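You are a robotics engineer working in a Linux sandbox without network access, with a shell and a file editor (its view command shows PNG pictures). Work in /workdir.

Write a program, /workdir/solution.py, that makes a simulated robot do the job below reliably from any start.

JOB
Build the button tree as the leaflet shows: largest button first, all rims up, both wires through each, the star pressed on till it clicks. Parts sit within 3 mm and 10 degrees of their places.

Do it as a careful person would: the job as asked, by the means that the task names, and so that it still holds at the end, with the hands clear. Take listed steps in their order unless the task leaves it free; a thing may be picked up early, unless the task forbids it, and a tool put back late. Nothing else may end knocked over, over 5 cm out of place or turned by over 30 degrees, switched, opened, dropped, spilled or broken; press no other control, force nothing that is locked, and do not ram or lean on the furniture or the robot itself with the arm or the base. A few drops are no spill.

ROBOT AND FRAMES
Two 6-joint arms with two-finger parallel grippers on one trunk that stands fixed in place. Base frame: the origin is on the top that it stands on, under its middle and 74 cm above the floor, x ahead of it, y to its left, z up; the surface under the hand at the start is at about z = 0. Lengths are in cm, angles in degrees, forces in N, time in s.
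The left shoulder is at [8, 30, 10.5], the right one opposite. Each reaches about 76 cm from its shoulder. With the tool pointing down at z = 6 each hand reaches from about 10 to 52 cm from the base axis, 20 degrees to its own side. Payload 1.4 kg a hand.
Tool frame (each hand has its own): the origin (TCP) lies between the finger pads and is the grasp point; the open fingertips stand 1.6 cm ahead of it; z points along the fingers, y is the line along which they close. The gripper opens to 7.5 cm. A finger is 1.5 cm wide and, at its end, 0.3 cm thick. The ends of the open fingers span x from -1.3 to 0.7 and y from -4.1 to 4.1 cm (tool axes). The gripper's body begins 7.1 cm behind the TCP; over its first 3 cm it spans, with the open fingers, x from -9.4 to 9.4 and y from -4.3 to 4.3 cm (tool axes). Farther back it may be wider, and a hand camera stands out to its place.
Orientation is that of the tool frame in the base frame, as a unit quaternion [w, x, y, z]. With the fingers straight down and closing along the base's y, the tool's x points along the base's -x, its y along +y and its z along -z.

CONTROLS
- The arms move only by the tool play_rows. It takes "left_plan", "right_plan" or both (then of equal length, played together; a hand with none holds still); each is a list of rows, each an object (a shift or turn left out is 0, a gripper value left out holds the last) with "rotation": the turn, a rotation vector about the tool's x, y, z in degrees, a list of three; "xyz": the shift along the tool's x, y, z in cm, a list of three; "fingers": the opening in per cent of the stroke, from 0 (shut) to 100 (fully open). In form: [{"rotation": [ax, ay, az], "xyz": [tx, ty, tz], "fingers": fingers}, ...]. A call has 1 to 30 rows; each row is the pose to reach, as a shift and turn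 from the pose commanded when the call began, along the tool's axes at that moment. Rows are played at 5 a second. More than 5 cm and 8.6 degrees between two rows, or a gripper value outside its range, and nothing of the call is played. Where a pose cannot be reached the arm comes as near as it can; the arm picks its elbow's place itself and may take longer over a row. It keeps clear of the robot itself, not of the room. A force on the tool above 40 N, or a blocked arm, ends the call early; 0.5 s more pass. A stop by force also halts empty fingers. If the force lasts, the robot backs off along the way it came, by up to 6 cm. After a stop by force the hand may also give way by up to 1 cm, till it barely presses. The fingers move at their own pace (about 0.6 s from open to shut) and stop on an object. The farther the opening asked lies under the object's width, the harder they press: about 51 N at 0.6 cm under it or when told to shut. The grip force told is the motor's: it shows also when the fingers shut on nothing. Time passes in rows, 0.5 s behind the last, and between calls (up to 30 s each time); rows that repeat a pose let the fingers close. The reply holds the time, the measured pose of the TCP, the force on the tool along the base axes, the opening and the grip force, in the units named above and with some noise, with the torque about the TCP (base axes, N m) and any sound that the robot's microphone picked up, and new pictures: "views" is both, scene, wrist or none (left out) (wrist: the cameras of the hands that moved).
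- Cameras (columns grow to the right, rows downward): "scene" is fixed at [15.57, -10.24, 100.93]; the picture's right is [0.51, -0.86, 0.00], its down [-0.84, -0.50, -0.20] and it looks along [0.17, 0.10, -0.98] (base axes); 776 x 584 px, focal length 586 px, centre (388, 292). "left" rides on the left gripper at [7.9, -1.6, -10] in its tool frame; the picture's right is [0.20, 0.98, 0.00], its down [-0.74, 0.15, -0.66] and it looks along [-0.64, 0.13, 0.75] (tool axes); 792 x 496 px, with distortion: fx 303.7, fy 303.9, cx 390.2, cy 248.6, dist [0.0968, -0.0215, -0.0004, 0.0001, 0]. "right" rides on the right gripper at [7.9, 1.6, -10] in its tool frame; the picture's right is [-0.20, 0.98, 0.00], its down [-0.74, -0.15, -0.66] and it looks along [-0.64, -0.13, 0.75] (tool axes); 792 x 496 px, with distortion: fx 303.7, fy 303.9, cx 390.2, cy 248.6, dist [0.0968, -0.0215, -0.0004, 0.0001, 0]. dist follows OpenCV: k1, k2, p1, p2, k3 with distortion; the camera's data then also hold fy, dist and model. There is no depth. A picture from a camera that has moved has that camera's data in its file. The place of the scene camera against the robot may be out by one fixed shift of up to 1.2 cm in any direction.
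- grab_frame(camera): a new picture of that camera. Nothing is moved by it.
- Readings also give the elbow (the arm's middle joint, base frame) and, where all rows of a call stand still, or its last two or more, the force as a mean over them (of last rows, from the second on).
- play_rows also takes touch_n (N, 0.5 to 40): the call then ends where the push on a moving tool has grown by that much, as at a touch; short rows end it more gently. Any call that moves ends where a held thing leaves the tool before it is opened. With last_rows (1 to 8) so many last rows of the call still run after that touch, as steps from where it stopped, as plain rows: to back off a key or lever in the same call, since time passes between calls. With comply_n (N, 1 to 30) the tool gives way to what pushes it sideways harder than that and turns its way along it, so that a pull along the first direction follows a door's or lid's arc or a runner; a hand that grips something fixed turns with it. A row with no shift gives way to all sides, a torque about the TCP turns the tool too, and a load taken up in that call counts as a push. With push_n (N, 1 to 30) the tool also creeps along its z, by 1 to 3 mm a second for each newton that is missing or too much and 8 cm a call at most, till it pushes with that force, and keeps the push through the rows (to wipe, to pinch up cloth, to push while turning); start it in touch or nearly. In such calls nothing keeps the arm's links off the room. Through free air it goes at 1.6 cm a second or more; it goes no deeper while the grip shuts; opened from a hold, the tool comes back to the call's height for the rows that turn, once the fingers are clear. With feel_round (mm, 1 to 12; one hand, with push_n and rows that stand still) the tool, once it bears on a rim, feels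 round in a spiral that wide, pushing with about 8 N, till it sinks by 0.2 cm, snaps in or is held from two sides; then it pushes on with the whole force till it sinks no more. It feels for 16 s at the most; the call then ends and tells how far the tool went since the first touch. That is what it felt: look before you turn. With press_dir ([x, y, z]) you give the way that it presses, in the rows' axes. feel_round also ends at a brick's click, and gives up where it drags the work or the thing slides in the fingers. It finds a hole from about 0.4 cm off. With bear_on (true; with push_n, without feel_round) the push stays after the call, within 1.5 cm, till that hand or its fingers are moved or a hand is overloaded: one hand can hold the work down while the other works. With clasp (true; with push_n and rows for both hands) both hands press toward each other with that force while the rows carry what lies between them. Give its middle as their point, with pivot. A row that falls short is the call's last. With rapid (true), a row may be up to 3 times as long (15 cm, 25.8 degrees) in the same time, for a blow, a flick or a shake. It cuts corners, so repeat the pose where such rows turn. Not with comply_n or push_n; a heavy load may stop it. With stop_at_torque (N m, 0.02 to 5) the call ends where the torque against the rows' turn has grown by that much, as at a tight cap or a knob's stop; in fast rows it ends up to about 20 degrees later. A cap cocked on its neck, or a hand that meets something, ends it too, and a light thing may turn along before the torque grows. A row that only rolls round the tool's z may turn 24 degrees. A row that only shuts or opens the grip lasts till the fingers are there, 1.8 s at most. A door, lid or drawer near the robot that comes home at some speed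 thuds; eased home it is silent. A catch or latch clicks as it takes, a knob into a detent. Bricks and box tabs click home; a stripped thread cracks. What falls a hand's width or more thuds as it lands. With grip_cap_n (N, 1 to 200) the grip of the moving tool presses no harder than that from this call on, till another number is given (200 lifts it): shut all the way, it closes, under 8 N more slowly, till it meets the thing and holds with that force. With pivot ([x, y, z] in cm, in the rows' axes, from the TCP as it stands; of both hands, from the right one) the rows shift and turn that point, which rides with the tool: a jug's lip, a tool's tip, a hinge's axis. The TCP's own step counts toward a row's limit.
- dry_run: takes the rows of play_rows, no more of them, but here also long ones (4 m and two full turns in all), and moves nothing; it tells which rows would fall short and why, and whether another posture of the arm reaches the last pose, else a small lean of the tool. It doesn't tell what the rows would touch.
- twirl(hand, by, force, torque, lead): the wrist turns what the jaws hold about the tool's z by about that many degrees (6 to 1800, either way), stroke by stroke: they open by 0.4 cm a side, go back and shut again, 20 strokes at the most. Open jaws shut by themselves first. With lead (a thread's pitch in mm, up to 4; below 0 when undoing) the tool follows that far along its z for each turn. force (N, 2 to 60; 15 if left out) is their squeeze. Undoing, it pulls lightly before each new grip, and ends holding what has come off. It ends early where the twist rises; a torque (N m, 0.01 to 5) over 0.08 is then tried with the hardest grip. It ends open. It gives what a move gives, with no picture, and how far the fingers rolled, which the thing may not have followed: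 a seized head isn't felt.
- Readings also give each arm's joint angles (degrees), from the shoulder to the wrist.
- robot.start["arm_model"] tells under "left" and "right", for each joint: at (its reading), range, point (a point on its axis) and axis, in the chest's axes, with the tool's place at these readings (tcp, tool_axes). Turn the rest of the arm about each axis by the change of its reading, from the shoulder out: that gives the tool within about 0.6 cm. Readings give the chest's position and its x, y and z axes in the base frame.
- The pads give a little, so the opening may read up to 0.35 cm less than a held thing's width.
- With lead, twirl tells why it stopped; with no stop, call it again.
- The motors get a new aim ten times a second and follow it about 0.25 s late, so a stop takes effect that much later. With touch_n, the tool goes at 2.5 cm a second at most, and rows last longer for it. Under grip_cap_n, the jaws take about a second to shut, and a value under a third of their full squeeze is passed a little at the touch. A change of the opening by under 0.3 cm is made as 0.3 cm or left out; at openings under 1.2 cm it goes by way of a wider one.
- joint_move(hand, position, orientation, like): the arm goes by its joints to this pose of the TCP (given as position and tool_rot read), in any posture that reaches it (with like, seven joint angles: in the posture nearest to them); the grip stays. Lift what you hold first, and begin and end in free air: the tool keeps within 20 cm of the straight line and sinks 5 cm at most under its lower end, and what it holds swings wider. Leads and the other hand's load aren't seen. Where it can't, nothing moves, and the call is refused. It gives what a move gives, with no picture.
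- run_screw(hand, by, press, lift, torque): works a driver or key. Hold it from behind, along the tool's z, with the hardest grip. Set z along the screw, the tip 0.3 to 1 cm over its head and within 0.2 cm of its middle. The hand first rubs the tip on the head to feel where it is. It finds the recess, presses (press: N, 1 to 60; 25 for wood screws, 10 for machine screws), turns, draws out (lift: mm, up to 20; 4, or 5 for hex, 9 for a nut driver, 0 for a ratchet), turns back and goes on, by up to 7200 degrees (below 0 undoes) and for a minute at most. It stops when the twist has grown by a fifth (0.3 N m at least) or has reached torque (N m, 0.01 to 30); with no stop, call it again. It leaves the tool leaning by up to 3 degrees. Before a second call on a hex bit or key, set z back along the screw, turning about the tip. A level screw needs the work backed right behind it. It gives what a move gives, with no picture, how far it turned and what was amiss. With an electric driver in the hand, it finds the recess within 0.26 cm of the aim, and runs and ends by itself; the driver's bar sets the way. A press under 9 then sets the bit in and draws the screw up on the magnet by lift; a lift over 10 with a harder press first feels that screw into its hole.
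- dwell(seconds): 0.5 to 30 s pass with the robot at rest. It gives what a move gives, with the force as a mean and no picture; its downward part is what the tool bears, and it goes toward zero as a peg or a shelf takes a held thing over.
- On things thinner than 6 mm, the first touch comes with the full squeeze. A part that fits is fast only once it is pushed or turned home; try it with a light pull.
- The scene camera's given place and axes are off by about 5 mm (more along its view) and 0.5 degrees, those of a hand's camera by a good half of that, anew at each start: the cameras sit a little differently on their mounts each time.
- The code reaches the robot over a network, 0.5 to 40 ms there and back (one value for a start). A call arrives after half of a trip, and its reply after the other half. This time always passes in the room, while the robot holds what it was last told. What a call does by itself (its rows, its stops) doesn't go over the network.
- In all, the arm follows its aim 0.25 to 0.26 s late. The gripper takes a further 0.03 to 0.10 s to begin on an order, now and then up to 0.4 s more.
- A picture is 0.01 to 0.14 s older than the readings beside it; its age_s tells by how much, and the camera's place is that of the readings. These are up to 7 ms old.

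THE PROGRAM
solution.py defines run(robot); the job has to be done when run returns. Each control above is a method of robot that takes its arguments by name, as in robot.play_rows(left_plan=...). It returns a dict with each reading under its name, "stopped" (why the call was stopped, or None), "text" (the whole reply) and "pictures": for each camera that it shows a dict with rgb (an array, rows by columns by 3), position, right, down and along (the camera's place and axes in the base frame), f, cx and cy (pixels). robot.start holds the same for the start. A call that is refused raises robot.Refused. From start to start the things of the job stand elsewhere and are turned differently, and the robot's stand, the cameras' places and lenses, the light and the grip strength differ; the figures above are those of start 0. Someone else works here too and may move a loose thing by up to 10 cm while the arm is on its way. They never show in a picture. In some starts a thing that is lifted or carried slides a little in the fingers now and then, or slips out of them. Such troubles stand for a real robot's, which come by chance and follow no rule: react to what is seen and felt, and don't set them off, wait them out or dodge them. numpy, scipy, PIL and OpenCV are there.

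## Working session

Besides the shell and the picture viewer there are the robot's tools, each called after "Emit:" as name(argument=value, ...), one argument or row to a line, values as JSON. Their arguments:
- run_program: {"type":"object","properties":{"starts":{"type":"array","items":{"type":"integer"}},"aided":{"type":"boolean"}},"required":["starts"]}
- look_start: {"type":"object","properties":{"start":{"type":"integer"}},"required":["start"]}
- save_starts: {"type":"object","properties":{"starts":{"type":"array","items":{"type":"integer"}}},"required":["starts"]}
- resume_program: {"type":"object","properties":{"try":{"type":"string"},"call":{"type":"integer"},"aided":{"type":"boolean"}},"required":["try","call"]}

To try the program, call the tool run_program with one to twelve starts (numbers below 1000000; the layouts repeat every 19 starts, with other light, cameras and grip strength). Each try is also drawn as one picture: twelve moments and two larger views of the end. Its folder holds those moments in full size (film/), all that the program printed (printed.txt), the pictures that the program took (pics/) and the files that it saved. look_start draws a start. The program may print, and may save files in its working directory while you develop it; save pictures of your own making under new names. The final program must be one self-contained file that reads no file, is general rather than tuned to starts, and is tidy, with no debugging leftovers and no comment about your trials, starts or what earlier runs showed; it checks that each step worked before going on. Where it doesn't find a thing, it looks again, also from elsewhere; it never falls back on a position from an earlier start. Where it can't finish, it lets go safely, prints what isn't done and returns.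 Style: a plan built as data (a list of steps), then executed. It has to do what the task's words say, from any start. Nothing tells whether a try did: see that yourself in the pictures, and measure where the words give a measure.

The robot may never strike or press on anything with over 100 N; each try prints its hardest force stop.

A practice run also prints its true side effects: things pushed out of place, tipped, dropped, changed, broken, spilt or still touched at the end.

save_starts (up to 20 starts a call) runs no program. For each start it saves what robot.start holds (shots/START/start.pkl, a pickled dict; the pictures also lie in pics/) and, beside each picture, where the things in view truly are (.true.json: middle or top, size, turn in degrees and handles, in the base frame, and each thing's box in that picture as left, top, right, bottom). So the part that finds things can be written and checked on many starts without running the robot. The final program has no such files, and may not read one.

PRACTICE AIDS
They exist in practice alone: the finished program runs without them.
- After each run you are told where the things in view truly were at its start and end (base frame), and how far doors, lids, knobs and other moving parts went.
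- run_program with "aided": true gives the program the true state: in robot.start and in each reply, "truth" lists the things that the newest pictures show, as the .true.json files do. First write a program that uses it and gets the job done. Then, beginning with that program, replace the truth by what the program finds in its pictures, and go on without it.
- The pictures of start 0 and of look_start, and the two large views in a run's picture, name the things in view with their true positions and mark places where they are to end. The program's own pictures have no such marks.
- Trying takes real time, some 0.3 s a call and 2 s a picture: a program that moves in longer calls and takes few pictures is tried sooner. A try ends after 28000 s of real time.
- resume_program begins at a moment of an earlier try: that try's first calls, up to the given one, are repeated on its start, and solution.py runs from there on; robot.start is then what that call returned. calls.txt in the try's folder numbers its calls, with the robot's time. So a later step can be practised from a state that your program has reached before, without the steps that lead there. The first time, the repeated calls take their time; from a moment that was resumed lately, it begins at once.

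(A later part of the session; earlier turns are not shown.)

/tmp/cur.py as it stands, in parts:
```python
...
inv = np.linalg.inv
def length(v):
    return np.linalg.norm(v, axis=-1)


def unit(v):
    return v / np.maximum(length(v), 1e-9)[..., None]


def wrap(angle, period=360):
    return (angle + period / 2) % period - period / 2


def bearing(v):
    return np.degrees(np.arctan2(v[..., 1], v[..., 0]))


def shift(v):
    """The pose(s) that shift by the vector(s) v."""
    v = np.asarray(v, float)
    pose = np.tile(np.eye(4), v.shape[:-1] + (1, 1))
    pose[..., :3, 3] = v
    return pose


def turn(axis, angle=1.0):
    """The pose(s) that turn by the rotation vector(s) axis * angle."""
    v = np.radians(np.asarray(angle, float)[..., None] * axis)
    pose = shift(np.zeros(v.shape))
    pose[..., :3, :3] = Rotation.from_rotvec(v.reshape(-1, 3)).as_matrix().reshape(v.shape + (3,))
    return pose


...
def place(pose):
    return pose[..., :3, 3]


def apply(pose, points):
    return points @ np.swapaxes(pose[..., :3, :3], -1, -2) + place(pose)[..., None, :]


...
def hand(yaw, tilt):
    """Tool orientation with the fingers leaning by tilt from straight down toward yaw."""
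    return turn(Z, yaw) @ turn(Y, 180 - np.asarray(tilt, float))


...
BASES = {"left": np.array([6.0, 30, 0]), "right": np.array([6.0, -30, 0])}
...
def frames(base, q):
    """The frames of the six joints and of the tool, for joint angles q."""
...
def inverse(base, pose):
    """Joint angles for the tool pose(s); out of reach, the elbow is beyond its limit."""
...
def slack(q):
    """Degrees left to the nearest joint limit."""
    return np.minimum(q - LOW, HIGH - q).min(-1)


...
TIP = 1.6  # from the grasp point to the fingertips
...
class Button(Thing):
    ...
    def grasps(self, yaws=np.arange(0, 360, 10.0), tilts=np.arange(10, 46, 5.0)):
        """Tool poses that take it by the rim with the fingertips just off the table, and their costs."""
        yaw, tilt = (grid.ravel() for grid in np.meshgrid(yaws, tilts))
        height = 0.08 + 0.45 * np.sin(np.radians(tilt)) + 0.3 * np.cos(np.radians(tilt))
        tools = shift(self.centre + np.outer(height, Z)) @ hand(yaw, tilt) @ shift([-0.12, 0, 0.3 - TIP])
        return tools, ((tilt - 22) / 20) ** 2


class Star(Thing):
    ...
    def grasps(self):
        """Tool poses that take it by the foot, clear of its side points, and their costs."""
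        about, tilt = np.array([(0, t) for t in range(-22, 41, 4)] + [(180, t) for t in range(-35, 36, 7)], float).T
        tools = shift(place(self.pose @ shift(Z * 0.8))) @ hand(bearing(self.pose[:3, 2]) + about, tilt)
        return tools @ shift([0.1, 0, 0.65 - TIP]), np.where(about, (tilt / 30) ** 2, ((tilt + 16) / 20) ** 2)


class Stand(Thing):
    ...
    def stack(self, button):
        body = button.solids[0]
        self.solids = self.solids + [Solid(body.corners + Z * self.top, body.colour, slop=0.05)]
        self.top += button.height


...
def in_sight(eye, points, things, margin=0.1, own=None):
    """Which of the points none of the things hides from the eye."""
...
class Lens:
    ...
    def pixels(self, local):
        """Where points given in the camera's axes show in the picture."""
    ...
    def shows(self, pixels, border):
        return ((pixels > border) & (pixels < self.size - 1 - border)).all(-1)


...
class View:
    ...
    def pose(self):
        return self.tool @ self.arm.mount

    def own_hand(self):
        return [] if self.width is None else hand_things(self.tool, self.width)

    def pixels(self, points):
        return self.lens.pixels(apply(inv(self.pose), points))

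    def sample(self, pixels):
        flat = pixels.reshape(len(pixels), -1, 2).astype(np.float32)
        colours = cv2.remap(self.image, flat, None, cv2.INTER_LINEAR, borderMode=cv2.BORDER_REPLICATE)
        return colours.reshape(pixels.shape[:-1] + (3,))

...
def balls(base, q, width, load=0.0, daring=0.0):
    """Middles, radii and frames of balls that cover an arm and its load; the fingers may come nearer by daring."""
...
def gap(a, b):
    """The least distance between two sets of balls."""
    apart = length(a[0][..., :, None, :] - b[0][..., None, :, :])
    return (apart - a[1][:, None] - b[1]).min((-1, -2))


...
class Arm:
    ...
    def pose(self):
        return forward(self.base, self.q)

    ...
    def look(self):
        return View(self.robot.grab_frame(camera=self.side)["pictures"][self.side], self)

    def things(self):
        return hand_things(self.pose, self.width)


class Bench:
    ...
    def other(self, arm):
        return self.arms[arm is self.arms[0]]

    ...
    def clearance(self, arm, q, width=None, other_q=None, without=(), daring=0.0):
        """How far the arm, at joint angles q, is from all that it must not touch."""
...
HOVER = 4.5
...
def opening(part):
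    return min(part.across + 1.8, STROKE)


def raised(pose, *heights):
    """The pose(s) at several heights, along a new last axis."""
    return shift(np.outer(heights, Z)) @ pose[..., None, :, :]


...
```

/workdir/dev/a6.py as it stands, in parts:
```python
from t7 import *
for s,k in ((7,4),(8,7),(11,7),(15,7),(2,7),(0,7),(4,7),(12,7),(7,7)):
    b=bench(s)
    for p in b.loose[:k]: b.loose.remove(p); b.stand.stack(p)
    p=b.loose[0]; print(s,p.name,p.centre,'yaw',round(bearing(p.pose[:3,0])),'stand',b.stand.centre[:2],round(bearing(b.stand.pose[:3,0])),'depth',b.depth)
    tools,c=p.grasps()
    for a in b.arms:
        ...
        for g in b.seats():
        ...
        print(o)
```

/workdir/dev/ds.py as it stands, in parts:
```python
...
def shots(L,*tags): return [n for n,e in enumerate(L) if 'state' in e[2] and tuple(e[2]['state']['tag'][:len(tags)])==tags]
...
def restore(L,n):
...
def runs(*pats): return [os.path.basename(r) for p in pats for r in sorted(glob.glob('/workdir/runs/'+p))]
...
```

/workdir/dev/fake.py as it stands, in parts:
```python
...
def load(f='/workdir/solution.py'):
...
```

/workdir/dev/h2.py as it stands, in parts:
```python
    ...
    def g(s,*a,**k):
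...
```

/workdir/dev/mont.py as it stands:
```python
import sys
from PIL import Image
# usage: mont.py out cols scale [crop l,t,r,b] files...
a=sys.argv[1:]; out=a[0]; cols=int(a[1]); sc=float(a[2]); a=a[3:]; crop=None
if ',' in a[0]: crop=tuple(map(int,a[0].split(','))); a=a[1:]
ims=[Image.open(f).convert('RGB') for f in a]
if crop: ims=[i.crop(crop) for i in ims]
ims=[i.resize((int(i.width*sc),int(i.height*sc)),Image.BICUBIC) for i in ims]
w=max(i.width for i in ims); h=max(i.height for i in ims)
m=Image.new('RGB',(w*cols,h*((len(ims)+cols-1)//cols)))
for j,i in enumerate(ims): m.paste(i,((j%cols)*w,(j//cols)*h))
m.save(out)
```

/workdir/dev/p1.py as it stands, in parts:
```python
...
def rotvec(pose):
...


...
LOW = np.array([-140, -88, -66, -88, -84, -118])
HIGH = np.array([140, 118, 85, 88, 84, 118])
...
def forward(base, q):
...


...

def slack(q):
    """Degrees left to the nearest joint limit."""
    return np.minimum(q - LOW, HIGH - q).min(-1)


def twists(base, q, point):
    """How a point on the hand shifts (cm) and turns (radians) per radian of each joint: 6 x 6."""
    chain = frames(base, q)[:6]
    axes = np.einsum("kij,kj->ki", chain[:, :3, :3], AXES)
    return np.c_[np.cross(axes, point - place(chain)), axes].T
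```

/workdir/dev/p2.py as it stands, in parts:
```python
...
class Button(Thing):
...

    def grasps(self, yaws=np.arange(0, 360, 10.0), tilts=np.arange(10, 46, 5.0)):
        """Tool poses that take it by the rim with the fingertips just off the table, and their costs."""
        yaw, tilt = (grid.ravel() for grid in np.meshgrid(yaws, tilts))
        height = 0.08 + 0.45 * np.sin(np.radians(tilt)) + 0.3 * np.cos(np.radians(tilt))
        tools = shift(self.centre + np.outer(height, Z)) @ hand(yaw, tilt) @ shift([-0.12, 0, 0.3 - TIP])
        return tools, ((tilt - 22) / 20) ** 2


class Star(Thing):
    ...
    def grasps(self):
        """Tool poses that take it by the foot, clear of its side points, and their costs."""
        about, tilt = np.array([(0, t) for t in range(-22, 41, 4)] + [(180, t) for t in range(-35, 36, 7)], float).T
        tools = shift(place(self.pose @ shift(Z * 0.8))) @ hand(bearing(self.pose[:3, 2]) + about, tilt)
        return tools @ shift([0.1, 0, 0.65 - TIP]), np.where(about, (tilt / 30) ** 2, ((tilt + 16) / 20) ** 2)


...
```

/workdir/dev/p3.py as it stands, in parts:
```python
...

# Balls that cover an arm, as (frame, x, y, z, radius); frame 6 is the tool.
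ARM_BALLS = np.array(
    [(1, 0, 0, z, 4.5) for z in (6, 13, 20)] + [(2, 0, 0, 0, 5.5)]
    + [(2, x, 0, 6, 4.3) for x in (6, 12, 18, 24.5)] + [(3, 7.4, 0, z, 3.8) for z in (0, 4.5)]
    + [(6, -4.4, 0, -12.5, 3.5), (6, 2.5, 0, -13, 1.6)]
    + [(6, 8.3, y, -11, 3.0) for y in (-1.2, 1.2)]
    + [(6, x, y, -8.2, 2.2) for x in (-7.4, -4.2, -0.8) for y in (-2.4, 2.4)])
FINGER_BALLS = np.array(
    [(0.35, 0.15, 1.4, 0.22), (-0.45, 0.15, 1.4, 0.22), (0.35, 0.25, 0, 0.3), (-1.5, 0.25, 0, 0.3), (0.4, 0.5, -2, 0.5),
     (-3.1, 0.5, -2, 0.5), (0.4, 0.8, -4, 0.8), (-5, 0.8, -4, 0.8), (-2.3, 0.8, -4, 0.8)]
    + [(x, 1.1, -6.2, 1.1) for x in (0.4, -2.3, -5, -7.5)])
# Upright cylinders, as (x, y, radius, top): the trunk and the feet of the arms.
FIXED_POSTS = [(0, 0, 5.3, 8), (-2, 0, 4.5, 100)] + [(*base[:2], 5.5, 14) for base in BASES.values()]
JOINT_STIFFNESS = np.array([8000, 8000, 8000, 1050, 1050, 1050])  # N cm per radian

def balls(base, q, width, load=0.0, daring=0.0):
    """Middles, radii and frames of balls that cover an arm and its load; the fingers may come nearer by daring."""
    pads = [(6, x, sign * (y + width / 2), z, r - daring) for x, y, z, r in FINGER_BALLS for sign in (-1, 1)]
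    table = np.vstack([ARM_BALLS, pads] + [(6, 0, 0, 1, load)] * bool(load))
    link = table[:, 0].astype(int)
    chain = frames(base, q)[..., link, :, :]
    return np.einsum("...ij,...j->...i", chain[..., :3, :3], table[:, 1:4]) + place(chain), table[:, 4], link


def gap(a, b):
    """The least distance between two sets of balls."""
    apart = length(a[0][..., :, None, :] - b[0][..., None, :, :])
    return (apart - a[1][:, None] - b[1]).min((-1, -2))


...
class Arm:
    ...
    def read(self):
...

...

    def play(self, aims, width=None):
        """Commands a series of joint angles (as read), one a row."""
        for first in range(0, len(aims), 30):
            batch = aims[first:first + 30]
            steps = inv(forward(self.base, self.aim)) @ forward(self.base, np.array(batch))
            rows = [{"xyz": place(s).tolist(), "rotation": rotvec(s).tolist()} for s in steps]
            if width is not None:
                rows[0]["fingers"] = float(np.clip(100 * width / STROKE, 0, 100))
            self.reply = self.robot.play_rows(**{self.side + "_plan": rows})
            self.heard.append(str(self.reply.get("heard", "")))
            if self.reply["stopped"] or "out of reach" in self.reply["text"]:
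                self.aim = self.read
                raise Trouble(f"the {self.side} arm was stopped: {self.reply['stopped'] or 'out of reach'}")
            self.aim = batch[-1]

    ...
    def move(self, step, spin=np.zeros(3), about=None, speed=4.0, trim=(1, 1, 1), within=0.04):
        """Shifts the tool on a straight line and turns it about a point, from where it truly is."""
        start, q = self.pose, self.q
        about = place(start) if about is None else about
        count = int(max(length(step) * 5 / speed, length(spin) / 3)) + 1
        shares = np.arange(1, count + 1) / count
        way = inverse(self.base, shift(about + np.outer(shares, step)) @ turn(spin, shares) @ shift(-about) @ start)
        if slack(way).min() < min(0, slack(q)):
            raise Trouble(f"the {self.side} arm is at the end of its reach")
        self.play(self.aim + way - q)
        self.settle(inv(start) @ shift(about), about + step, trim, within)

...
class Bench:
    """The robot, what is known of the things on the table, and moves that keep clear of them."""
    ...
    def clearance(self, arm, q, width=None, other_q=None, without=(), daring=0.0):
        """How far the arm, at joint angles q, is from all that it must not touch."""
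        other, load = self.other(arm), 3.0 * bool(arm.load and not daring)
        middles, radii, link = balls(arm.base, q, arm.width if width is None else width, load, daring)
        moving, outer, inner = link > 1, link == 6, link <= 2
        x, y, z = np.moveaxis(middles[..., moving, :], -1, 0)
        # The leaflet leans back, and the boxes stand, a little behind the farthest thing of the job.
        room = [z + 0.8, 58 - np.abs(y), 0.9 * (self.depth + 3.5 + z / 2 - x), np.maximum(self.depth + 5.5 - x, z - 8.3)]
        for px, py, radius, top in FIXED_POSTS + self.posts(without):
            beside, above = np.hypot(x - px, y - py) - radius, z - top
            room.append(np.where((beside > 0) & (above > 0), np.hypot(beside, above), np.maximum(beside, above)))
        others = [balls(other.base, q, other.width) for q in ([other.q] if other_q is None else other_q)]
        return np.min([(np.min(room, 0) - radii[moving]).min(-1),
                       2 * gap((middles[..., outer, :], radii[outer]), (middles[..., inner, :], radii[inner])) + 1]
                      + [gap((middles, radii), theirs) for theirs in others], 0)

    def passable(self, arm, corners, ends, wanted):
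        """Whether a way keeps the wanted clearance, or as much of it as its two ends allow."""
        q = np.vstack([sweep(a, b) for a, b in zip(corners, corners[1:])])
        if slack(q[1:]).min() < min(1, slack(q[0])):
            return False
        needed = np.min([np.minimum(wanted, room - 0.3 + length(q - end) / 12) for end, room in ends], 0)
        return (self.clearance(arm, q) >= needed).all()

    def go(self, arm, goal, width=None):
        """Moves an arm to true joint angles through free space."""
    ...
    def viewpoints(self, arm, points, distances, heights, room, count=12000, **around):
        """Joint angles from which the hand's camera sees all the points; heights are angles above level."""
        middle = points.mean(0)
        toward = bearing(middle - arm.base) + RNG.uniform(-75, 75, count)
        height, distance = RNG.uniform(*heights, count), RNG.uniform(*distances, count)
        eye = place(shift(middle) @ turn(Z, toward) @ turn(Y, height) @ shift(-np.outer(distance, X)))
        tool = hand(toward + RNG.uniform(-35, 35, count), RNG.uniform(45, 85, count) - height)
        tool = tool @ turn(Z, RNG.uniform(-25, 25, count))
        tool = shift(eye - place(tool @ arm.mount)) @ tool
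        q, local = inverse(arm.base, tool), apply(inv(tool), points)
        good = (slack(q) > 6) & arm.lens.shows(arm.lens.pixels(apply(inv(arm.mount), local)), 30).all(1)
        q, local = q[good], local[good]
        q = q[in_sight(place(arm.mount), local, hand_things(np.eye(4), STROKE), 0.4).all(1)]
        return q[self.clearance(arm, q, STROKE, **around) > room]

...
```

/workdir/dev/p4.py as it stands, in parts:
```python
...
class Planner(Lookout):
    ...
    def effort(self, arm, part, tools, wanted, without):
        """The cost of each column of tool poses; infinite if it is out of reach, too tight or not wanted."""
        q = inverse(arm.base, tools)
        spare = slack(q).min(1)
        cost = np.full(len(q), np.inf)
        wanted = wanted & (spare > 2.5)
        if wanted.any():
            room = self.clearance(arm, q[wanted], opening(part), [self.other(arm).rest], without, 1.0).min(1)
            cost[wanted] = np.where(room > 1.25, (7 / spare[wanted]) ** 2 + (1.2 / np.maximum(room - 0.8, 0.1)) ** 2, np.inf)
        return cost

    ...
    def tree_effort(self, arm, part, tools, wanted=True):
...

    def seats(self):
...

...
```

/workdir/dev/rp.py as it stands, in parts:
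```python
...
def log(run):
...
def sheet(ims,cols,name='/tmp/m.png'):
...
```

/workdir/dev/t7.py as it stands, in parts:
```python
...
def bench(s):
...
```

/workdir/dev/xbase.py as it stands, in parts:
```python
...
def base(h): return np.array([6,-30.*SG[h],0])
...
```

```bash
cd /workdir/dev; cat > a7.py <<'EOF'
from t7 import *
for s,k in ((7,4),(8,7),(11,7),(2,7),(0,7)):
    b=bench(s)
    for p in b.loose[:k]: b.loose.remove(p); b.stand.stack(p)
    p=b.loose[0]; a=min(b.arms,key=lambda a:length(a.base-p.centre))
    if p.round: tools,c=p.grasps(tilts=np.arange(-35,46,5.))
    else:
        ab,ti=(g.ravel() for g in np.meshgrid([0,90,180,270],np.arange(-35,41,5.))); tools=shift(place(p.pose@shift(Z*np.where(ab%180,2.2,.8)[:,None])))@hand(bearing(p.pose[:3,2])+ab,ti)@shift([.1,0,.65-TIP])
    q=inverse(a.base,raised(tools,0,HOVER)); sp=slack(q).min(1); room=b.clearance(a,q,opening(p),[b.other(a).rest],[p],1.0).min(1); room[sp<2.5]=-9
    print(s,p.name,p.centre)
    for i in np.argsort(-room)[:4]:
        m,r,link=balls(a.base,q[i],opening(p),0,1.); own=gap((m[:,link==6],r[link==6]),(m[:,link<=2],r[link<=2])).min()
        print('  ',(ab[i],ti[i]) if not p.round else np.degrees(np.arcsin(tools[i,2,0])).round(),q[i,0].round(),'room %.1f own %.1f'%(room[i],own))
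EOF
python3 a7.py; python3 mont.py /tmp/m.png 3 0.62 ../shots/7/pics/*scene.png ../shots/8/pics/*scene.png ../shots/11/pics/*scene.png
```

```text
7 3.8 cm button [13.9 34.9  0. ]
   10.0 [ 66. -25.  62.  60.  -7. -43.] room 0.3 own 1.8
   20.0 [ 79. -16.  62.  60. -13. -39.] room 0.2 own 1.3
   15.0 [ -8. -20.  61.  60.  10.  41.] room 0.2 own 1.4
   5.0 [  5. -29.  62.  60.   4.  44.] room 0.2 own 1.8
8 star [ 12.9  -22.5    1.02]
   (np.int64(180), np.float64(-35.0)) [22. 14. 41. 68. 10. 15.] room 0.1 own -0.5
   (np.int64(180), np.float64(-30.0)) [22.  9. 44. 66.  9. 16.] room -0.8 own -0.9
   (np.int64(270), np.float64(20.0)) [ 39. -49.  67.  61.  16. -53.] room -1.2 own 1.2
   (np.int64(270), np.float64(15.0)) [ 47. -45.  65.  59.  11. -46.] room -1.2 own 0.5
11 star [  3.   -16.1    1.02]
   (np.int64(270), np.float64(0.0)) [ 85. -26.  59.  57.   0.  83.] room 2.1 own 3.7
   (np.int64(90), np.float64(0.0)) [117. -22.  56.  55.  -0. -65.] room 2.1 own 3.7
   (np.int64(90), np.float64(-5.0)) [122. -18.  56.  55.  -4. -60.] room 2.1 own 3.7
   (np.int64(270), np.float64(-5.0)) [ 79. -24.  59.  56.   5.  77.] room 2.1 own 3.7
2 star [ 12.8  -21.5    1.02]
   (np.int64(180), np.float64(-35.0)) [66. 18. 37. 70. -6. -9.] room 0.9 own -0.1
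   (np.int64(90), np.float64(5.0)) [ 39. -34.  62.  59.  -4.  52.] room 0.8 own 2.8
   (np.int64(90), np.float64(-30.0)) [16.  4. 50. 63. 14. 26.] room 0.7 own -0.1
   (np.int64(90), np.float64(0.0)) [ 34. -29.  61.  59.   0.  47.] room 0.6 own 2.3
0 star [ 12.2  -15.6    1.02]
   (np.int64(270), np.float64(0.0)) [ 51. -22.  57.  55.   0.  87.] room 2.1 own 3.7
   (np.int64(90), np.float64(0.0)) [ 80. -17.  54.  53.  -0. -64.] room 2.1 own 3.7
   (np.int64(90), np.float64(-5.0)) [ 85. -14.  53.  54.  -4. -59.] room 2.1 own 3.7
   (np.int64(270), np.float64(-5.0)) [ 45. -21.  57.  54.   5.  81.] room 2.1 own 3.7
```

View /tmp/m.png

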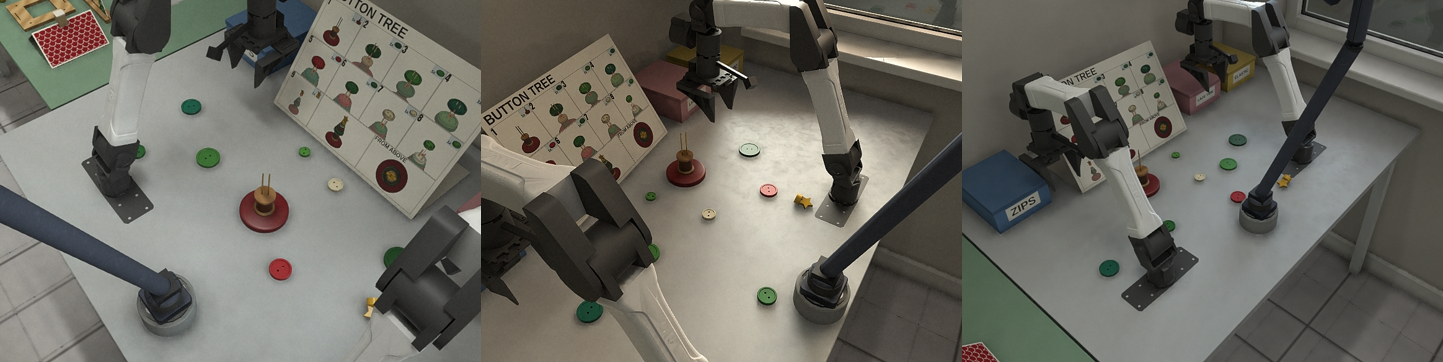

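```bash
cd /workdir/dev; cat > a8.py <<'EOF'
from ds import *
C=[]
for run in runs('014_*'):
    L=log(run)
    for n in shots(L)[14:]:
        if 'measure' in L[n][2]['state']['tag'] and n%7: continue
        b=restore(L,n); a=[a for a in b.arms if a.side==L[n][1]['camera']][0]; o=b.other(a); v=a.look(); pts=o.base+np.outer([0,8,18],Z); px=v.pixels(pts)
        if v.lens.shows(px,50).all() and (apply(inv(v.pose),pts)[:,2]>5).all() and in_sight(place(v.pose),pts,v.own_hand()+o.things()).all(): C.append((length(place(v.pose)-o.base),run,n,v,o,wrap(bearing(place(v.pose)-o.base)-o.q[0])))
C.sort(key=lambda c:c[0]); print([(round(c[0]),c[1][4:],c[2],round(c[5])) for c in C[:30]]); ims=[]; seen=[]
for d,run,n,v,o,ang in C:
    if any(abs(abs(ang)-s)<14 for s in seen): continue
    seen.append(abs(ang))
    # rectify to an upright plane through the base axis
    u=unit((o.base-place(v.pose))*[1,1,0]); r=np.cross(u,Z); g=np.arange(-12,12,.06); h=np.arange(30,-3,-.06); P=o.base+g[None,:,None]*r+h[:,None,None]*Z
    im=np.clip(255*(v.sample(v.pixels(P))/170)**.55,0,255).astype(np.uint8).copy()
    for x in range(-10,11,2): cv2.line(im,(int((x+12)/.06),0),(int((x+12)/.06),600),(0,255,255) if x else (255,0,0),1)
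    for z in range(0,30,5): cv2.line(im,(0,int((30-z)/.06)),(15,int((30-z)/.06)),(255,255,0),2)
    cv2.putText(im,f'{ang:.0f} q2={o.q[1]:.0f}',(20,20),0,.6,(255,0,255),2); ims.append(im)
    if len(ims)==4: break
sheet(ims,4)
EOF
python3 a8.py
```

```text
[(59, 'start1', 302, -71), (60, 'start1', 297, -71), (60, 'start1', 310, -70), (60, 'start3', 116, 119), (63, 'start1', 247, -11), (63, 'start1', 204, -11)]
```

View /tmp/m.png

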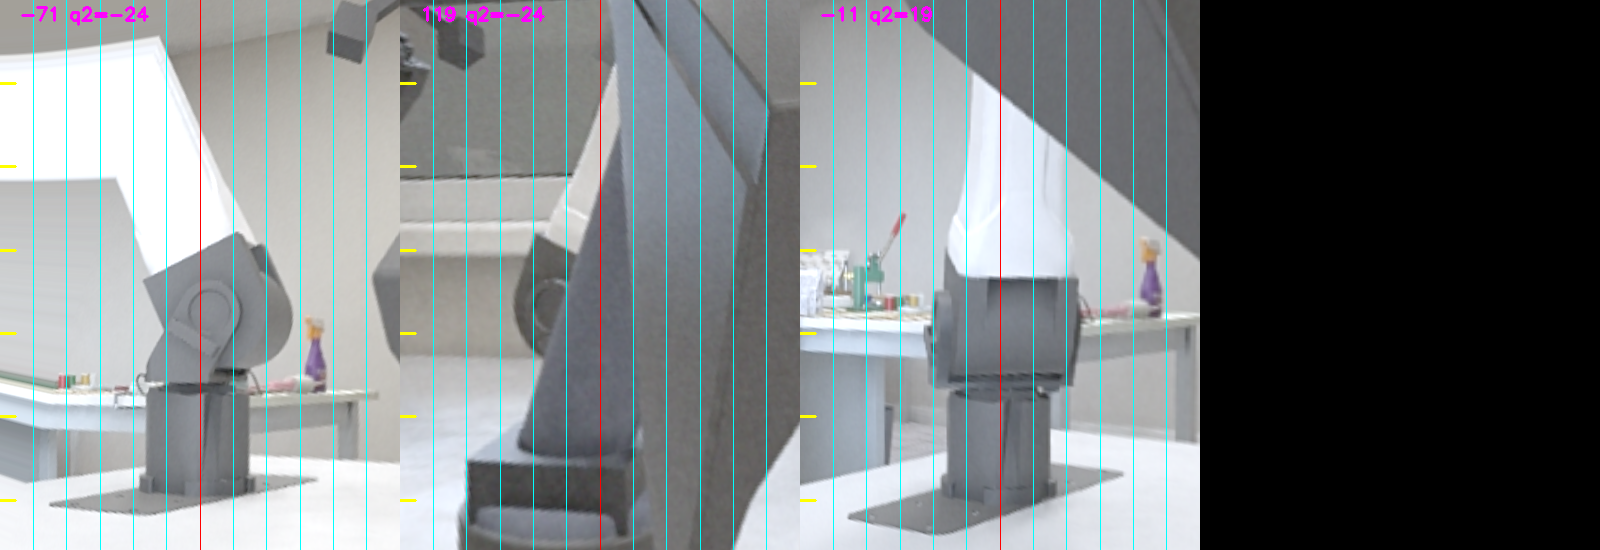

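```bash
cd /workdir/dev; cat > e10.py <<'EOF'

def run(robot):
    b=Bench(robot); b.stand.pose=shift([30,0,0]); a=b.arms[0]; out=[]
    b.go(a,inverse(a.base,shift([24,32,12])@hand(5,0)),5.0)
    for r in (8.3,9.3,10.3,11.3,12.3):
        for yaw in range(-100,101,20):
            for tilt in (-35,-20,0,15,30):
                tool=shift(a.base+[r,0,0.5])@hand(yaw,tilt)@shift([0,0,-1.3]); q=inverse(a.base,tool)
                if slack(q)<2: continue
                s=inv(forward(a.base,a.aim))@tool
                o=robot.dry_run(left_plan=[dict(xyz=place(s).tolist(),rotation=rotvec(s).tolist())])
                out.append((r,yaw,tilt,q,float(b.clearance(a,q,5.0,daring=1.0)),o['text']))
    pickle.dump(out,open('dry.pkl','wb'))
EOF
cat p1.py p2.py p3.py hook.py e10.py > ../solution.py
```

```text
(no output)
```

Emit:
run_program(
  starts=[3],
  aided=true,
)

```text
start 3: the program ran to its end; ended at 10 s after 264 calls; force stops 0; side effects: none; picture: runs/015_start3/film.png
truly, at the start (base frame, cm): tree stand middle [14.1, 7.0, 6.4], turned -164.0 degrees; coat button middle [44.8, -20.9, 0.4], turned 151.0 degrees; coat button middle [31.6, 17.2, 0.4], turned 177.0 degrees; coat button middle [46.0, 23.8, 0.4], turned -67.0 degrees; coat button middle [31.9, -13.4, 0.4], turned 66.0 degrees; coat button middle [19.8, 16.8, 0.4], turned -5.0 degrees; coat button middle [32.8, -5.7, 0.4], turned 77.0 degrees; coat button middle [42.4, 9.9, 0.4], turned 12.0 degrees; tree star middle [22.0, -23.5, 0.9], turned 34.0 degrees; stock box middle [66.5, -32.5, 4.1], turned -90.0 degrees; stock box middle [66.5, 39.5, 4.1], turned -90.0 degrees; stock box middle [66.5, -52.5, 4.1], turned -90.0 degrees; leaflet middle [61.9, 0.7, 13.3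], turned -93.0 degrees
truly, at the end (base frame, cm): tree stand middle [14.1, 7.0, 6.4], turned -164.0 degrees; coat button middle [44.8, -20.9, 0.4], turned 151.0 degrees; coat button middle [31.6, 17.2, 0.4], turned 177.0 degrees; coat button middle [46.0, 23.8, 0.4], turned -67.0 degrees; coat button middle [31.9, -13.4, 0.4], turned 66.0 degrees; coat button middle [19.8, 16.8, 0.4], turned -5.0 degrees; coat button middle [32.8, -5.7, 0.4], turned 77.0 degrees; coat button middle [42.4, 9.9, 0.4], turned 12.0 degrees; tree star middle [22.0, -23.5, 0.9], turned 34.0 degrees; stock box middle [66.5, -32.5, 4.1], turned -90.0 degrees; stock box middle [66.5, -52.5, 4.1], turned -90.0 degrees; leaflet middle [61.9, 0.7, 13.3], turned -93.0 degrees; cottage roof middle [24.0, 74.5, 4.5], turned -90.0 degrees; stock box middle [66.5, 39.5, 4.1], turned -90.0 degrees
```

```bash
cd /workdir/runs; python3 - <<'EOF'
import pickle,glob,re,collections
o=pickle.load(open(sorted(glob.glob('015*/dry.pkl'))[-1],'rb'))
c=collections.Counter(re.sub(r'[-\d.]+','#',e[5])[:330] for e in o)
for k,v in c.most_common(6): print(v,k)
EOF
```

```text
137 left hand would fall short: row # (row #: the arm would meet the robot's body; short by # cm and # degrees; no clear posture reaches the last pose from here; it does with the tool turned by [#, #, #] degrees about the base axes)
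93 every row is in reach
33 left hand would fall short: row # (row #: the arm would meet the robot's body; short by # cm and # degrees; no clear posture reaches the last pose from here)
```

```bash
cd /workdir/runs; python3 - <<'EOF'
import pickle,glob,re,collections
o=pickle.load(open(sorted(glob.glob('015*/dry.pkl'))[-1],'rb'))
D={(e[0],e[1],e[2]):e for e in o}
for r in (8.3,9.3,10.3,11.3,12.3):
    print('r',r)
    for t in (-35,-20,0,15,30):
        print('%4d'%t,' '.join(('%5.1f%s'%(D[r,y,t][4],'+' if 'every' in D[r,y,t][5] else 'x') if (r,y,t) in D else '   .  ') for y in range(-100,101,20)))
EOF
```

```text
r 8.3
 -35  -0.9x  -2.0x  -3.2x  -4.0x  -4.0x  -3.2x  -4.0+  -4.0+  -3.2+  -2.0+  -0.9x
 -20  -1.4x  -1.0x  -2.4x  -5.3x  -7.1x  -6.6x  -7.1x  -5.3+  -2.4+  -1.0x  -1.4x
   0  -1.9x  -1.5x  -1.2x  -3.9x  -7.1x  -7.4x  -7.1x  -3.9x  -1.2x  -1.5x  -1.9x
  15  -1.9x  -1.9x  -2.3x  -2.2x  -4.7x  -6.0x  -4.7x  -2.2x  -2.3x  -1.9x  -1.9x
  30    .      .    -2.9x  -4.0x  -3.9x  -5.4x  -3.9x  -4.0x  -2.9x    .      .  
r 9.3
 -35  -0.1x  -0.4x  -1.6x  -2.4x  -2.4+  -1.7+  -2.4+  -2.4+  -1.6+  -0.4+  -0.1x
 -20  -0.5x  -0.2x  -1.3x  -3.9x  -5.7x  -5.2x  -5.7+  -3.9+  -1.3+  -0.2x  -0.5x
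   0  -0.9x  -0.5x  -0.7x  -3.6x  -6.2x  -6.6x  -6.2x  -3.6+  -0.7x  -0.5x  -0.9x
  15  -0.9x  -0.9x  -1.3x  -2.2x  -5.3x  -6.3x  -5.3x  -2.2x  -1.3x  -0.9x  -0.9x
  30    .    -0.9x  -2.0x  -3.0x  -3.9x  -4.3x  -3.9x  -3.0x  -2.0x  -0.9x    .  
r 10.3
 -35   0.8x   0.9+  -0.0+  -0.8+  -0.8+  -0.1+  -0.8+  -0.8+  -0.0+   0.9+   0.8x
 -20   0.4x   0.7+  -0.5x  -2.5x  -4.3x  -3.8x  -4.3+  -2.5+  -0.5+   0.7+   0.4x
   0   0.1x   0.5x  -0.2x  -3.1x  -5.2x  -5.6x  -5.2x  -3.1+  -0.2x   0.5x   0.1x
  15   0.0x   0.0x  -0.3x  -2.1x  -5.7x  -6.8x  -5.7x  -2.1x  -0.3x   0.0x   0.0x
  30    .     0.1x  -1.1x  -2.0x  -4.2x  -5.2x  -4.2x  -2.0x  -1.1x   0.1x    .  
r 11.3
 -35   1.7+   1.7+   1.6+   0.8+   0.8+   1.5+   0.8+   0.8+   1.6+   1.7+   1.7+
 -20   1.3+   1.6+   0.4+  -1.0x  -2.8x  -2.4x  -2.8+  -1.0+   0.4+   1.6+   1.3x
   0   1.1x   1.5+   0.5+  -2.4x  -4.2x  -4.5x  -4.2x  -2.4+   0.5+   1.5x   1.1x
  15   1.0x   1.0x   0.7x  -1.9x  -5.8x  -6.8x  -5.8x  -1.9+   0.7x   1.0x   1.0x
  30    .     1.1x  -0.1x  -1.0x  -4.7x  -6.1x  -4.7x  -1.0x  -0.1x   1.1x    .  
r 12.3
 -35   1.7+   1.7+   1.7+   1.7+   1.7+   1.7+   1.7+   1.7+   1.7+   1.7+   1.7+
 -20   1.8+   1.8+   1.4+   0.5+  -1.3x  -0.9+  -1.3+   0.5+   1.4+   1.8+   1.8+
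   0   2.0+   2.0+   1.2+  -1.7x  -4.1x  -4.2x  -4.1+  -1.7+   1.2+   2.0+   2.0+
  15   1.9+   1.9+   1.7+  -1.6x  -5.5x  -6.8x  -5.5x  -1.6+   1.7+   1.9+   1.9+
  30    .     1.8+   0.8+  -0.7x  -5.0x  -6.9x  -5.0x  -0.7x   0.8x   1.8+    .  
```

```bash
cd /workdir/dev; cat > a9.py <<'EOF'
from ds import *
o=pickle.load(open(glob.glob('/workdir/runs/015*/dry.pkl')[0],'rb')); q=np.array([e[3] for e in o]); ok=np.array(['every' in e[5] for e in o]); base=BASES['left']
T=forward(base,q); F=frames(base,q)
def body(P):  # distance of points (n,k,3) to column, shoulder block, upper arm
    l=apply(inv(F[:,1]),P); col=np.hypot(np.maximum(length(P[...,:2]-base[:2])-3.3,0),np.maximum(P[...,2]-7,0))
    blk=np.hypot(np.maximum(np.hypot(l[...,0],l[...,2])-3.7,0),np.maximum(abs(l[...,1])-4.3,0)); up=np.where(l[...,2]>0,np.hypot(l[...,0],l[...,1])-3.6,9)
    return np.min([col,blk,up],0)
palm=body(apply(T,np.array([(x,y,z) for x in np.linspace(-9.4,1.2,8) for y in np.linspace(-4.3,4.3,5) for z in (-7,-10)]))).min(1)
for c in [(7.9,-1.6,-10),(8.7,-1.75,-10.9),(8.7,1.75,-10.9)]:
    cam=body(apply(T,np.array([c])))[:,0]
    print(c,'accepted: min cam',np.sort(cam[ok])[:6],'min palm',np.sort(palm[ok])[:4]); 
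    print('  rejected, far from both',sorted([(round(a,1),round(b,1)) for a,b in zip(cam[~ok].tolist(),palm[~ok].tolist()) if b>1.3],reverse=True)[:40:3])
EOF
python3 a9.py; cat > a10.py <<'EOF'
from ds import *
C=[]
for run in runs('014_*'):
    L=log(run)
    for n in shots(L,'measure')[1::8]+shots(L,'add'):
        b=restore(L,n); a=[a for a in b.arms if a.side==L[n][1]['camera']][0]; o=b.other(a); v=a.look(); c=place(o.pose@o.mount); px=v.pixels(c[None])
        if v.lens.shows(px,40).all() and in_sight(place(v.pose),c+np.array([[0,0,2],[0,0,-2],[2,0,0],[-2,0,0]]),v.own_hand()+o.things()).all(): C.append((length(place(v.pose)-c),v,o,c))
C.sort(key=lambda c:c[0]); ims=[]
for d,v,o,c in C[::max(1,len(C)//4)][:4]:
    u=unit(c-place(v.pose)); r=unit(np.cross(u,Z)); w=np.cross(r,u); g=np.arange(-9,9,.05); P=c+g[None,:,None]*r-g[:,None,None]*w
    im=np.clip(255*(v.sample(v.pixels(P))/170)**.55,0,255).astype(np.uint8).copy(); cv2.circle(im,(180,180),3,(255,0,0),-1); cv2.circle(im,(180,180),40,(255,0,0),1); cv2.circle(im,(180,180),60,(0,255,255),1); ims.append(im)
sheet(ims,4)
EOF
python3 a10.py
```

```text
(7.9, -1.6, -10) accepted: min cam [0.38 1.42 1.58 2.11 2.19 2.21] min palm [0.   0.07 0.54 0.65]
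  rejected, far from both [(2.6, 7.5), (2.1, 5.2), (1.9, 2.0), (1.4, 6.5), (1.3, 4.3), (0.9, 5.6), (0.6, 5.5), (0.3, 3.4), (0.1, 1.5), (0.0, 2.5), (-0.5, 5.5), (-1.2, 4.5), (-1.8, 3.5), (-2.0, 2.5)]
(8.7, -1.75, -10.9) accepted: min cam [0.73 1.64 1.89 2.19 2.26 2.31] min palm [0.   0.07 0.54 0.65]
  rejected, far from both [(2.5, 2.0), (2.0, 2.8), (1.8, 1.4), (1.4, 2.0), (1.2, 3.7), (0.9, 5.9), (0.7, 3.3), (0.5, 1.5), (0.4, 1.5), (-0.4, 4.6), (-1.0, 4.4), (-1.4, 4.5), (-1.6, 1.6), (-2.1, 2.5)]
(8.7, 1.75, -10.9) accepted: min cam [-0.97 -0.44 -0.32  0.18  0.37  0.4 ] min palm [0.   0.07 0.54 0.65]
  rejected, far from both [(5.4, 2.0), (4.6, 1.4), (4.2, 5.2), (3.7, 3.3), (3.5, 4.3), (2.8, 3.4), (2.2, 2.6), (1.5, 6.7), (0.7, 4.4), (0.5, 1.5), (-0.8, 5.5), (-1.4, 4.5), (-1.6, 1.6), (-2.1, 2.5)]
```

View /tmp/m.png

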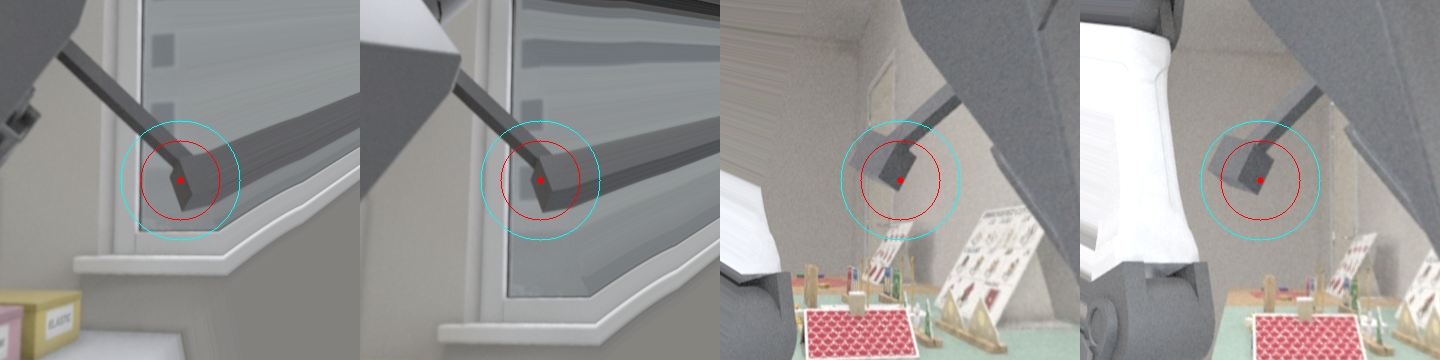

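```bash
cd /workdir/dev; python3 - <<'EOF'
s=open('p3.py').read()
a=s.index('# Balls that cover an arm'); b=s.index('FINGER_BALLS')
s=s[:a]+'''# Balls that cover an arm, as (frame, x, y, z, radius); frame 6 is the tool.
ARM_BALLS = np.array(
    [(1, 0, y, 0, 4.3) for y in (-2.2, 2.2)] + [(1, 0, 0, z, 4.2) for z in (5, 10, 15, 20)] + [(2, 0, 0, 0, 5.5)]
    + [(2, x, 0, 6, 4.3) for x in (6, 12, 18, 24.5)] + [(3, 7.4, 0, z, 3.8) for z in (0, 4.5)]
    + [(6, -4.4, 0, -12.5, 3.5)] + [(6, x, y, -8.2, 2.2) for x in (-7.4, -4.2, -0.8) for y in (-2.4, 2.4)])
'''+s[b:]
s=s.replace('''[(*base[:2], 5.5, 14) for base in BASES.values()]''','''[(*base[:2], 3.5, 7) for base in BASES.values()]''')
a=s.index('def balls('); b=s.index('def gap(')
s=s[:a]+s[b:]
s=s.replace('''    def play(self, aims''','''    def slack(self, q):
        """Degrees left to the nearest joint limit."""
        return np.minimum(q - self.offsets - LOW, HIGH - q + self.offsets).min(-1)

    def balls(self, q, width, load=0.0, daring=0.0):
        """Middles, radii and frames of balls that cover arm and load; the fingers may come nearer by daring."""
        side = self.told_mount[1, 3]
        camera = [(6, 8.5, side, -10.8, 1.9), (6, 4.5, side / 2, -12.3, 1.2), (6, 1, 0, -13.5, 1.2)]
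        pads = [(6, x, sign * (y + width / 2), z, r - daring) for x, y, z, r in FINGER_BALLS for sign in (-1, 1)]
        table = np.vstack([ARM_BALLS, camera, pads] + [(6, 0, 0, 1, load)] * bool(load))
        link = table[:, 0].astype(int)
        chain = frames(self.base, q)[..., link, :, :]
        return np.einsum("...ij,...j->...i", chain[..., :3, :3], table[:, 1:4]) + place(chain), table[:, 4], link

    def play(self, aims''')
s=s.replace("if slack(way).min() < min(0, slack(q)):","if self.slack(way).min() < min(0, self.slack(q)):")
s=s.replace("balls(arm.base, q, arm.width if","arm.balls(q, arm.width if").replace("balls(other.base, q, other.width)","other.balls(q, other.width)")
s=s.replace("(middles[..., inner, :], radii[inner])) + 1]","(middles[..., inner, :], radii[inner])) + 0.5]")
s=s.replace("if slack(q[1:]).min() < min(1, slack(q[0])):","if arm.slack(q[1:]).min() < min(1.5, arm.slack(q[0]), arm.slack(q[-1])):")
s=s.replace("(slack(q) > 6)","(arm.slack(q) > 6)")
open('p3.py','w').write(s)
s=open('p1.py').read()
a=s.index('def slack('); b=s.index('def twists(')
open('p1.py','w').write(s[:a]+s[b:])
s=open('p4.py').read()
s=s.replace("spare = slack(q).min(1)","spare = arm.slack(q).min(1)")
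open('p4.py','w').write(s)
s=open('p2.py').read()
s=s.replace("tilts=np.arange(10, 46, 5.0)","tilts=(-30, -22, -10, 0, 10, 15, 20, 25, 30, 35, 40, 45)").replace("0.45 * np.sin(np.radians(tilt))","0.45 * np.abs(np.sin(np.radians(tilt)))")
s=s.replace('''        about, tilt = np.array([(0, t) for t in range(-22, 41, 4)] + [(180, t) for t in range(-35, 36, 7)], float).T
''','''        about, tilt = np.array([(0, t) for t in range(-22, 41, 4)] + [(a, t) for t in range(-33, 38, 7) for a in (-25, 25, 155, 180, 205)], float).T
''')
open('p2.py','w').write(s)
s=open('a6.py').read().replace('slack(q)','a.slack(q)').replace(",(2,7),(0,7),(4,7),(12,7),(7,7)",""); open('a6.py','w').write(s)
EOF
cat > a9.py <<'EOF'
from t7 import *
import glob
o=pickle.load(open(glob.glob('/workdir/runs/015*/dry.pkl')[0],'rb')); q=np.array([e[3] for e in o]); ok=np.array(['every' in e[5] for e in o]); b=bench(3); b.loose=[]; b.stand.pose=shift([30,0,0])
c=b.clearance(b.arms[0],q,5.0,daring=1.0); print('rejected',np.sort(c[~ok])[::-1][:12]); print('accepted',np.sort(c[ok])[::6])
EOF
python3 a9.py; python3 a6.py
```

```text
rejected [1.46 1.44 1.29 1.29 1.15 1.15 1.06 1.06 0.98 0.93 0.93 0.73]
accepted [-3.53  0.52  0.76  1.44  1.74  1.74  1.74  1.74  1.74  1.74  1.83  1.83  1.83  1.83  1.89  1.98]
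7 3.8 cm button [13.9 34.9  0. ] yaw 109 stand [26.4  5.7] 137 depth 43.1
  left take: reach 237 both 12 bestroom 1.8 | tree reach 127 both 127 room 8.0 slack 43; reach 127 both 127 room 8.0 slack 43;
  right take: reach 2 both 0 bestroom -2.9 | tree reach 86 both 86 room 8.0 slack 53; reach 86 both 86 room 8.0 slack 53;
8 star [ 12.9  -22.5    1.02] yaw -86 stand [ 42.8 -16.9] 50 depth 45.0
  left take: reach 8 both 1 bestroom 2.3 | tree reach 19 both 16 room 6.8 slack 59; reach 0 both 0 room -9.0 slack -65;
  right take: reach 45 both 13 bestroom 2.4 | tree reach 10 both 8 room 5.1 slack 23; reach 0 both 0 room -9.0 slack -65;
11 star [  3.   -16.1    1.02] yaw -178 stand [32.6 10.9] 144 depth 38.0
  left take: reach 15 both 0 bestroom -0.9 | tree reach 0 both 0 room -9.0 slack -18; reach 0 both 0 room -9.0 slack -19;
  right take: reach 40 both 3 bestroom 1.9 | tree reach 15 both 15 room 7.7 slack 50; reach 0 both 0 room -9.0 slack -67;
15 star [ 29.3  -28.2    1.02] yaw -5 stand [16.8  6.7] -38 depth 41.2
  left take: reach 0 both 0 bestroom -9.0 | tree reach 3 both 3 room 3.9 slack 15; reach 0 both 0 room -9.0 slack -43;
  right take: reach 60 both 60 bestroom 2.4 | tree reach 0 both 0 room -9.0 slack -69; reach 12 both 1 room 1.4 slack 31;
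```

```bash
cd /workdir/dev; cat > a11.py <<'EOF'
from t7 import *
b=bench(3)
for p in b.loose[:7]: b.loose.remove(p); b.stand.stack(p)
p=b.loose[0]; p.pose=p.lying
def holds(leans,abouts):
    H=[]
    for ab,ts in abouts:
        for t in ts:
            for l in leans:
                tool=shift(place(p.pose@shift(Z*.8)))@hand(bearing(p.pose[:3,2])+ab,t)@shift([.1,0,.65-TIP]); H.append(inv(p.pose@turn(Z,l))@tool)
    return np.array(H)
A=[(0,range(-22,20,4))]; B=A+[(180,range(-33,38,7))]
for name,H in (('roll0',holds([0],B)),('roll12',holds([12],B)),('any',holds([-24,-12,0,12,24],A)),('any+180',holds([-24,-12,0,12,24],B))):
    print(name)
    for y in (18,10,3,-5,-17):
        row=[]
        for x in (10,14,18,24,32,40,46):
            b.depth=max(x,38); n=0
            for yaw in range(0,180,10):
                b.stand.pose=shift([x,y,0])@turn(Z,yaw); n+=min(b.tree_effort(a,p,g@H).min() for a in b.arms for g in b.seats())<12
            row.append(n)
        print('  y',y,row)
EOF
sed -i 's/room > 1.25/room > 1.5/' p4.py; time python3 a11.py
```

```text
roll0
  y 18 [np.int64(7), np.int64(8), np.int64(9), np.int64(12), np.int64(18), np.int64(18), np.int64(18)]
  y 10 [np.int64(8), np.int64(8), np.int64(11), np.int64(16), np.int64(18), np.int64(18), np.int64(18)]
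  y 3 [np.int64(10), np.int64(10), np.int64(12), np.int64(16), np.int64(18), np.int64(18), np.int64(18)]
  y -5 [np.int64(10), np.int64(10), np.int64(11), np.int64(16), np.int64(18), np.int64(18), np.int64(18)]
  y -17 [np.int64(7), np.int64(8), np.int64(9), np.int64(12), np.int64(18), np.int64(18), np.int64(18)]
roll12
  y 18 [np.int64(7), np.int64(9), np.int64(9), np.int64(12), np.int64(18), np.int64(18), np.int64(18)]
  y 10 [np.int64(8), np.int64(8), np.int64(11), np.int64(16), np.int64(18), np.int64(18), np.int64(18)]
  y 3 [np.int64(10), np.int64(9), np.int64(12), np.int64(16), np.int64(18), np.int64(18), np.int64(18)]
  y -5 [np.int64(10), np.int64(9), np.int64(11), np.int64(16), np.int64(18), np.int64(18), np.int64(18)]
  y -17 [np.int64(7), np.int64(8), np.int64(9), np.int64(13), np.int64(18), np.int64(18), np.int64(18)]
any
  y 18 [np.int64(12), np.int64(13), np.int64(13), np.int64(18), np.int64(18), np.int64(18), np.int64(18)]
  y 10 [np.int64(13), np.int64(13), np.int64(16), np.int64(18), np.int64(18), np.int64(18), np.int64(18)]
  y 3 [np.int64(14), np.int64(15), np.int64(17), np.int64(18), np.int64(18), np.int64(18), np.int64(18)]
  y -5 [np.int64(15), np.int64(14), np.int64(17), np.int64(18), np.int64(18), np.int64(18), np.int64(18)]
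  y -17 [np.int64(12), np.int64(13), np.int64(14), np.int64(18), np.int64(18), np.int64(18), np.int64(18)]
any+180
  y 18 [np.int64(12), np.int64(13), np.int64(13), np.int64(18), np.int64(18), np.int64(18), np.int64(18)]
  y 10 [np.int64(13), np.int64(13), np.int64(17), np.int64(18), np.int64(18), np.int64(18), np.int64(18)]
  y 3 [np.int64(16), np.int64(15), np.int64(17), np.int64(18), np.int64(18), np.int64(18), np.int64(18)]
  y -5 [np.int64(15), np.int64(15), np.int64(17), np.int64(18), np.int64(18), np.int64(18), np.int64(18)]
  y -17 [np.int64(12), np.int64(13), np.int64(14), np.int64(18), np.int64(18), np.int64(18), np.int64(18)]
real	0m15.019s
user	0m14.612s
sys	0m0.608s
```

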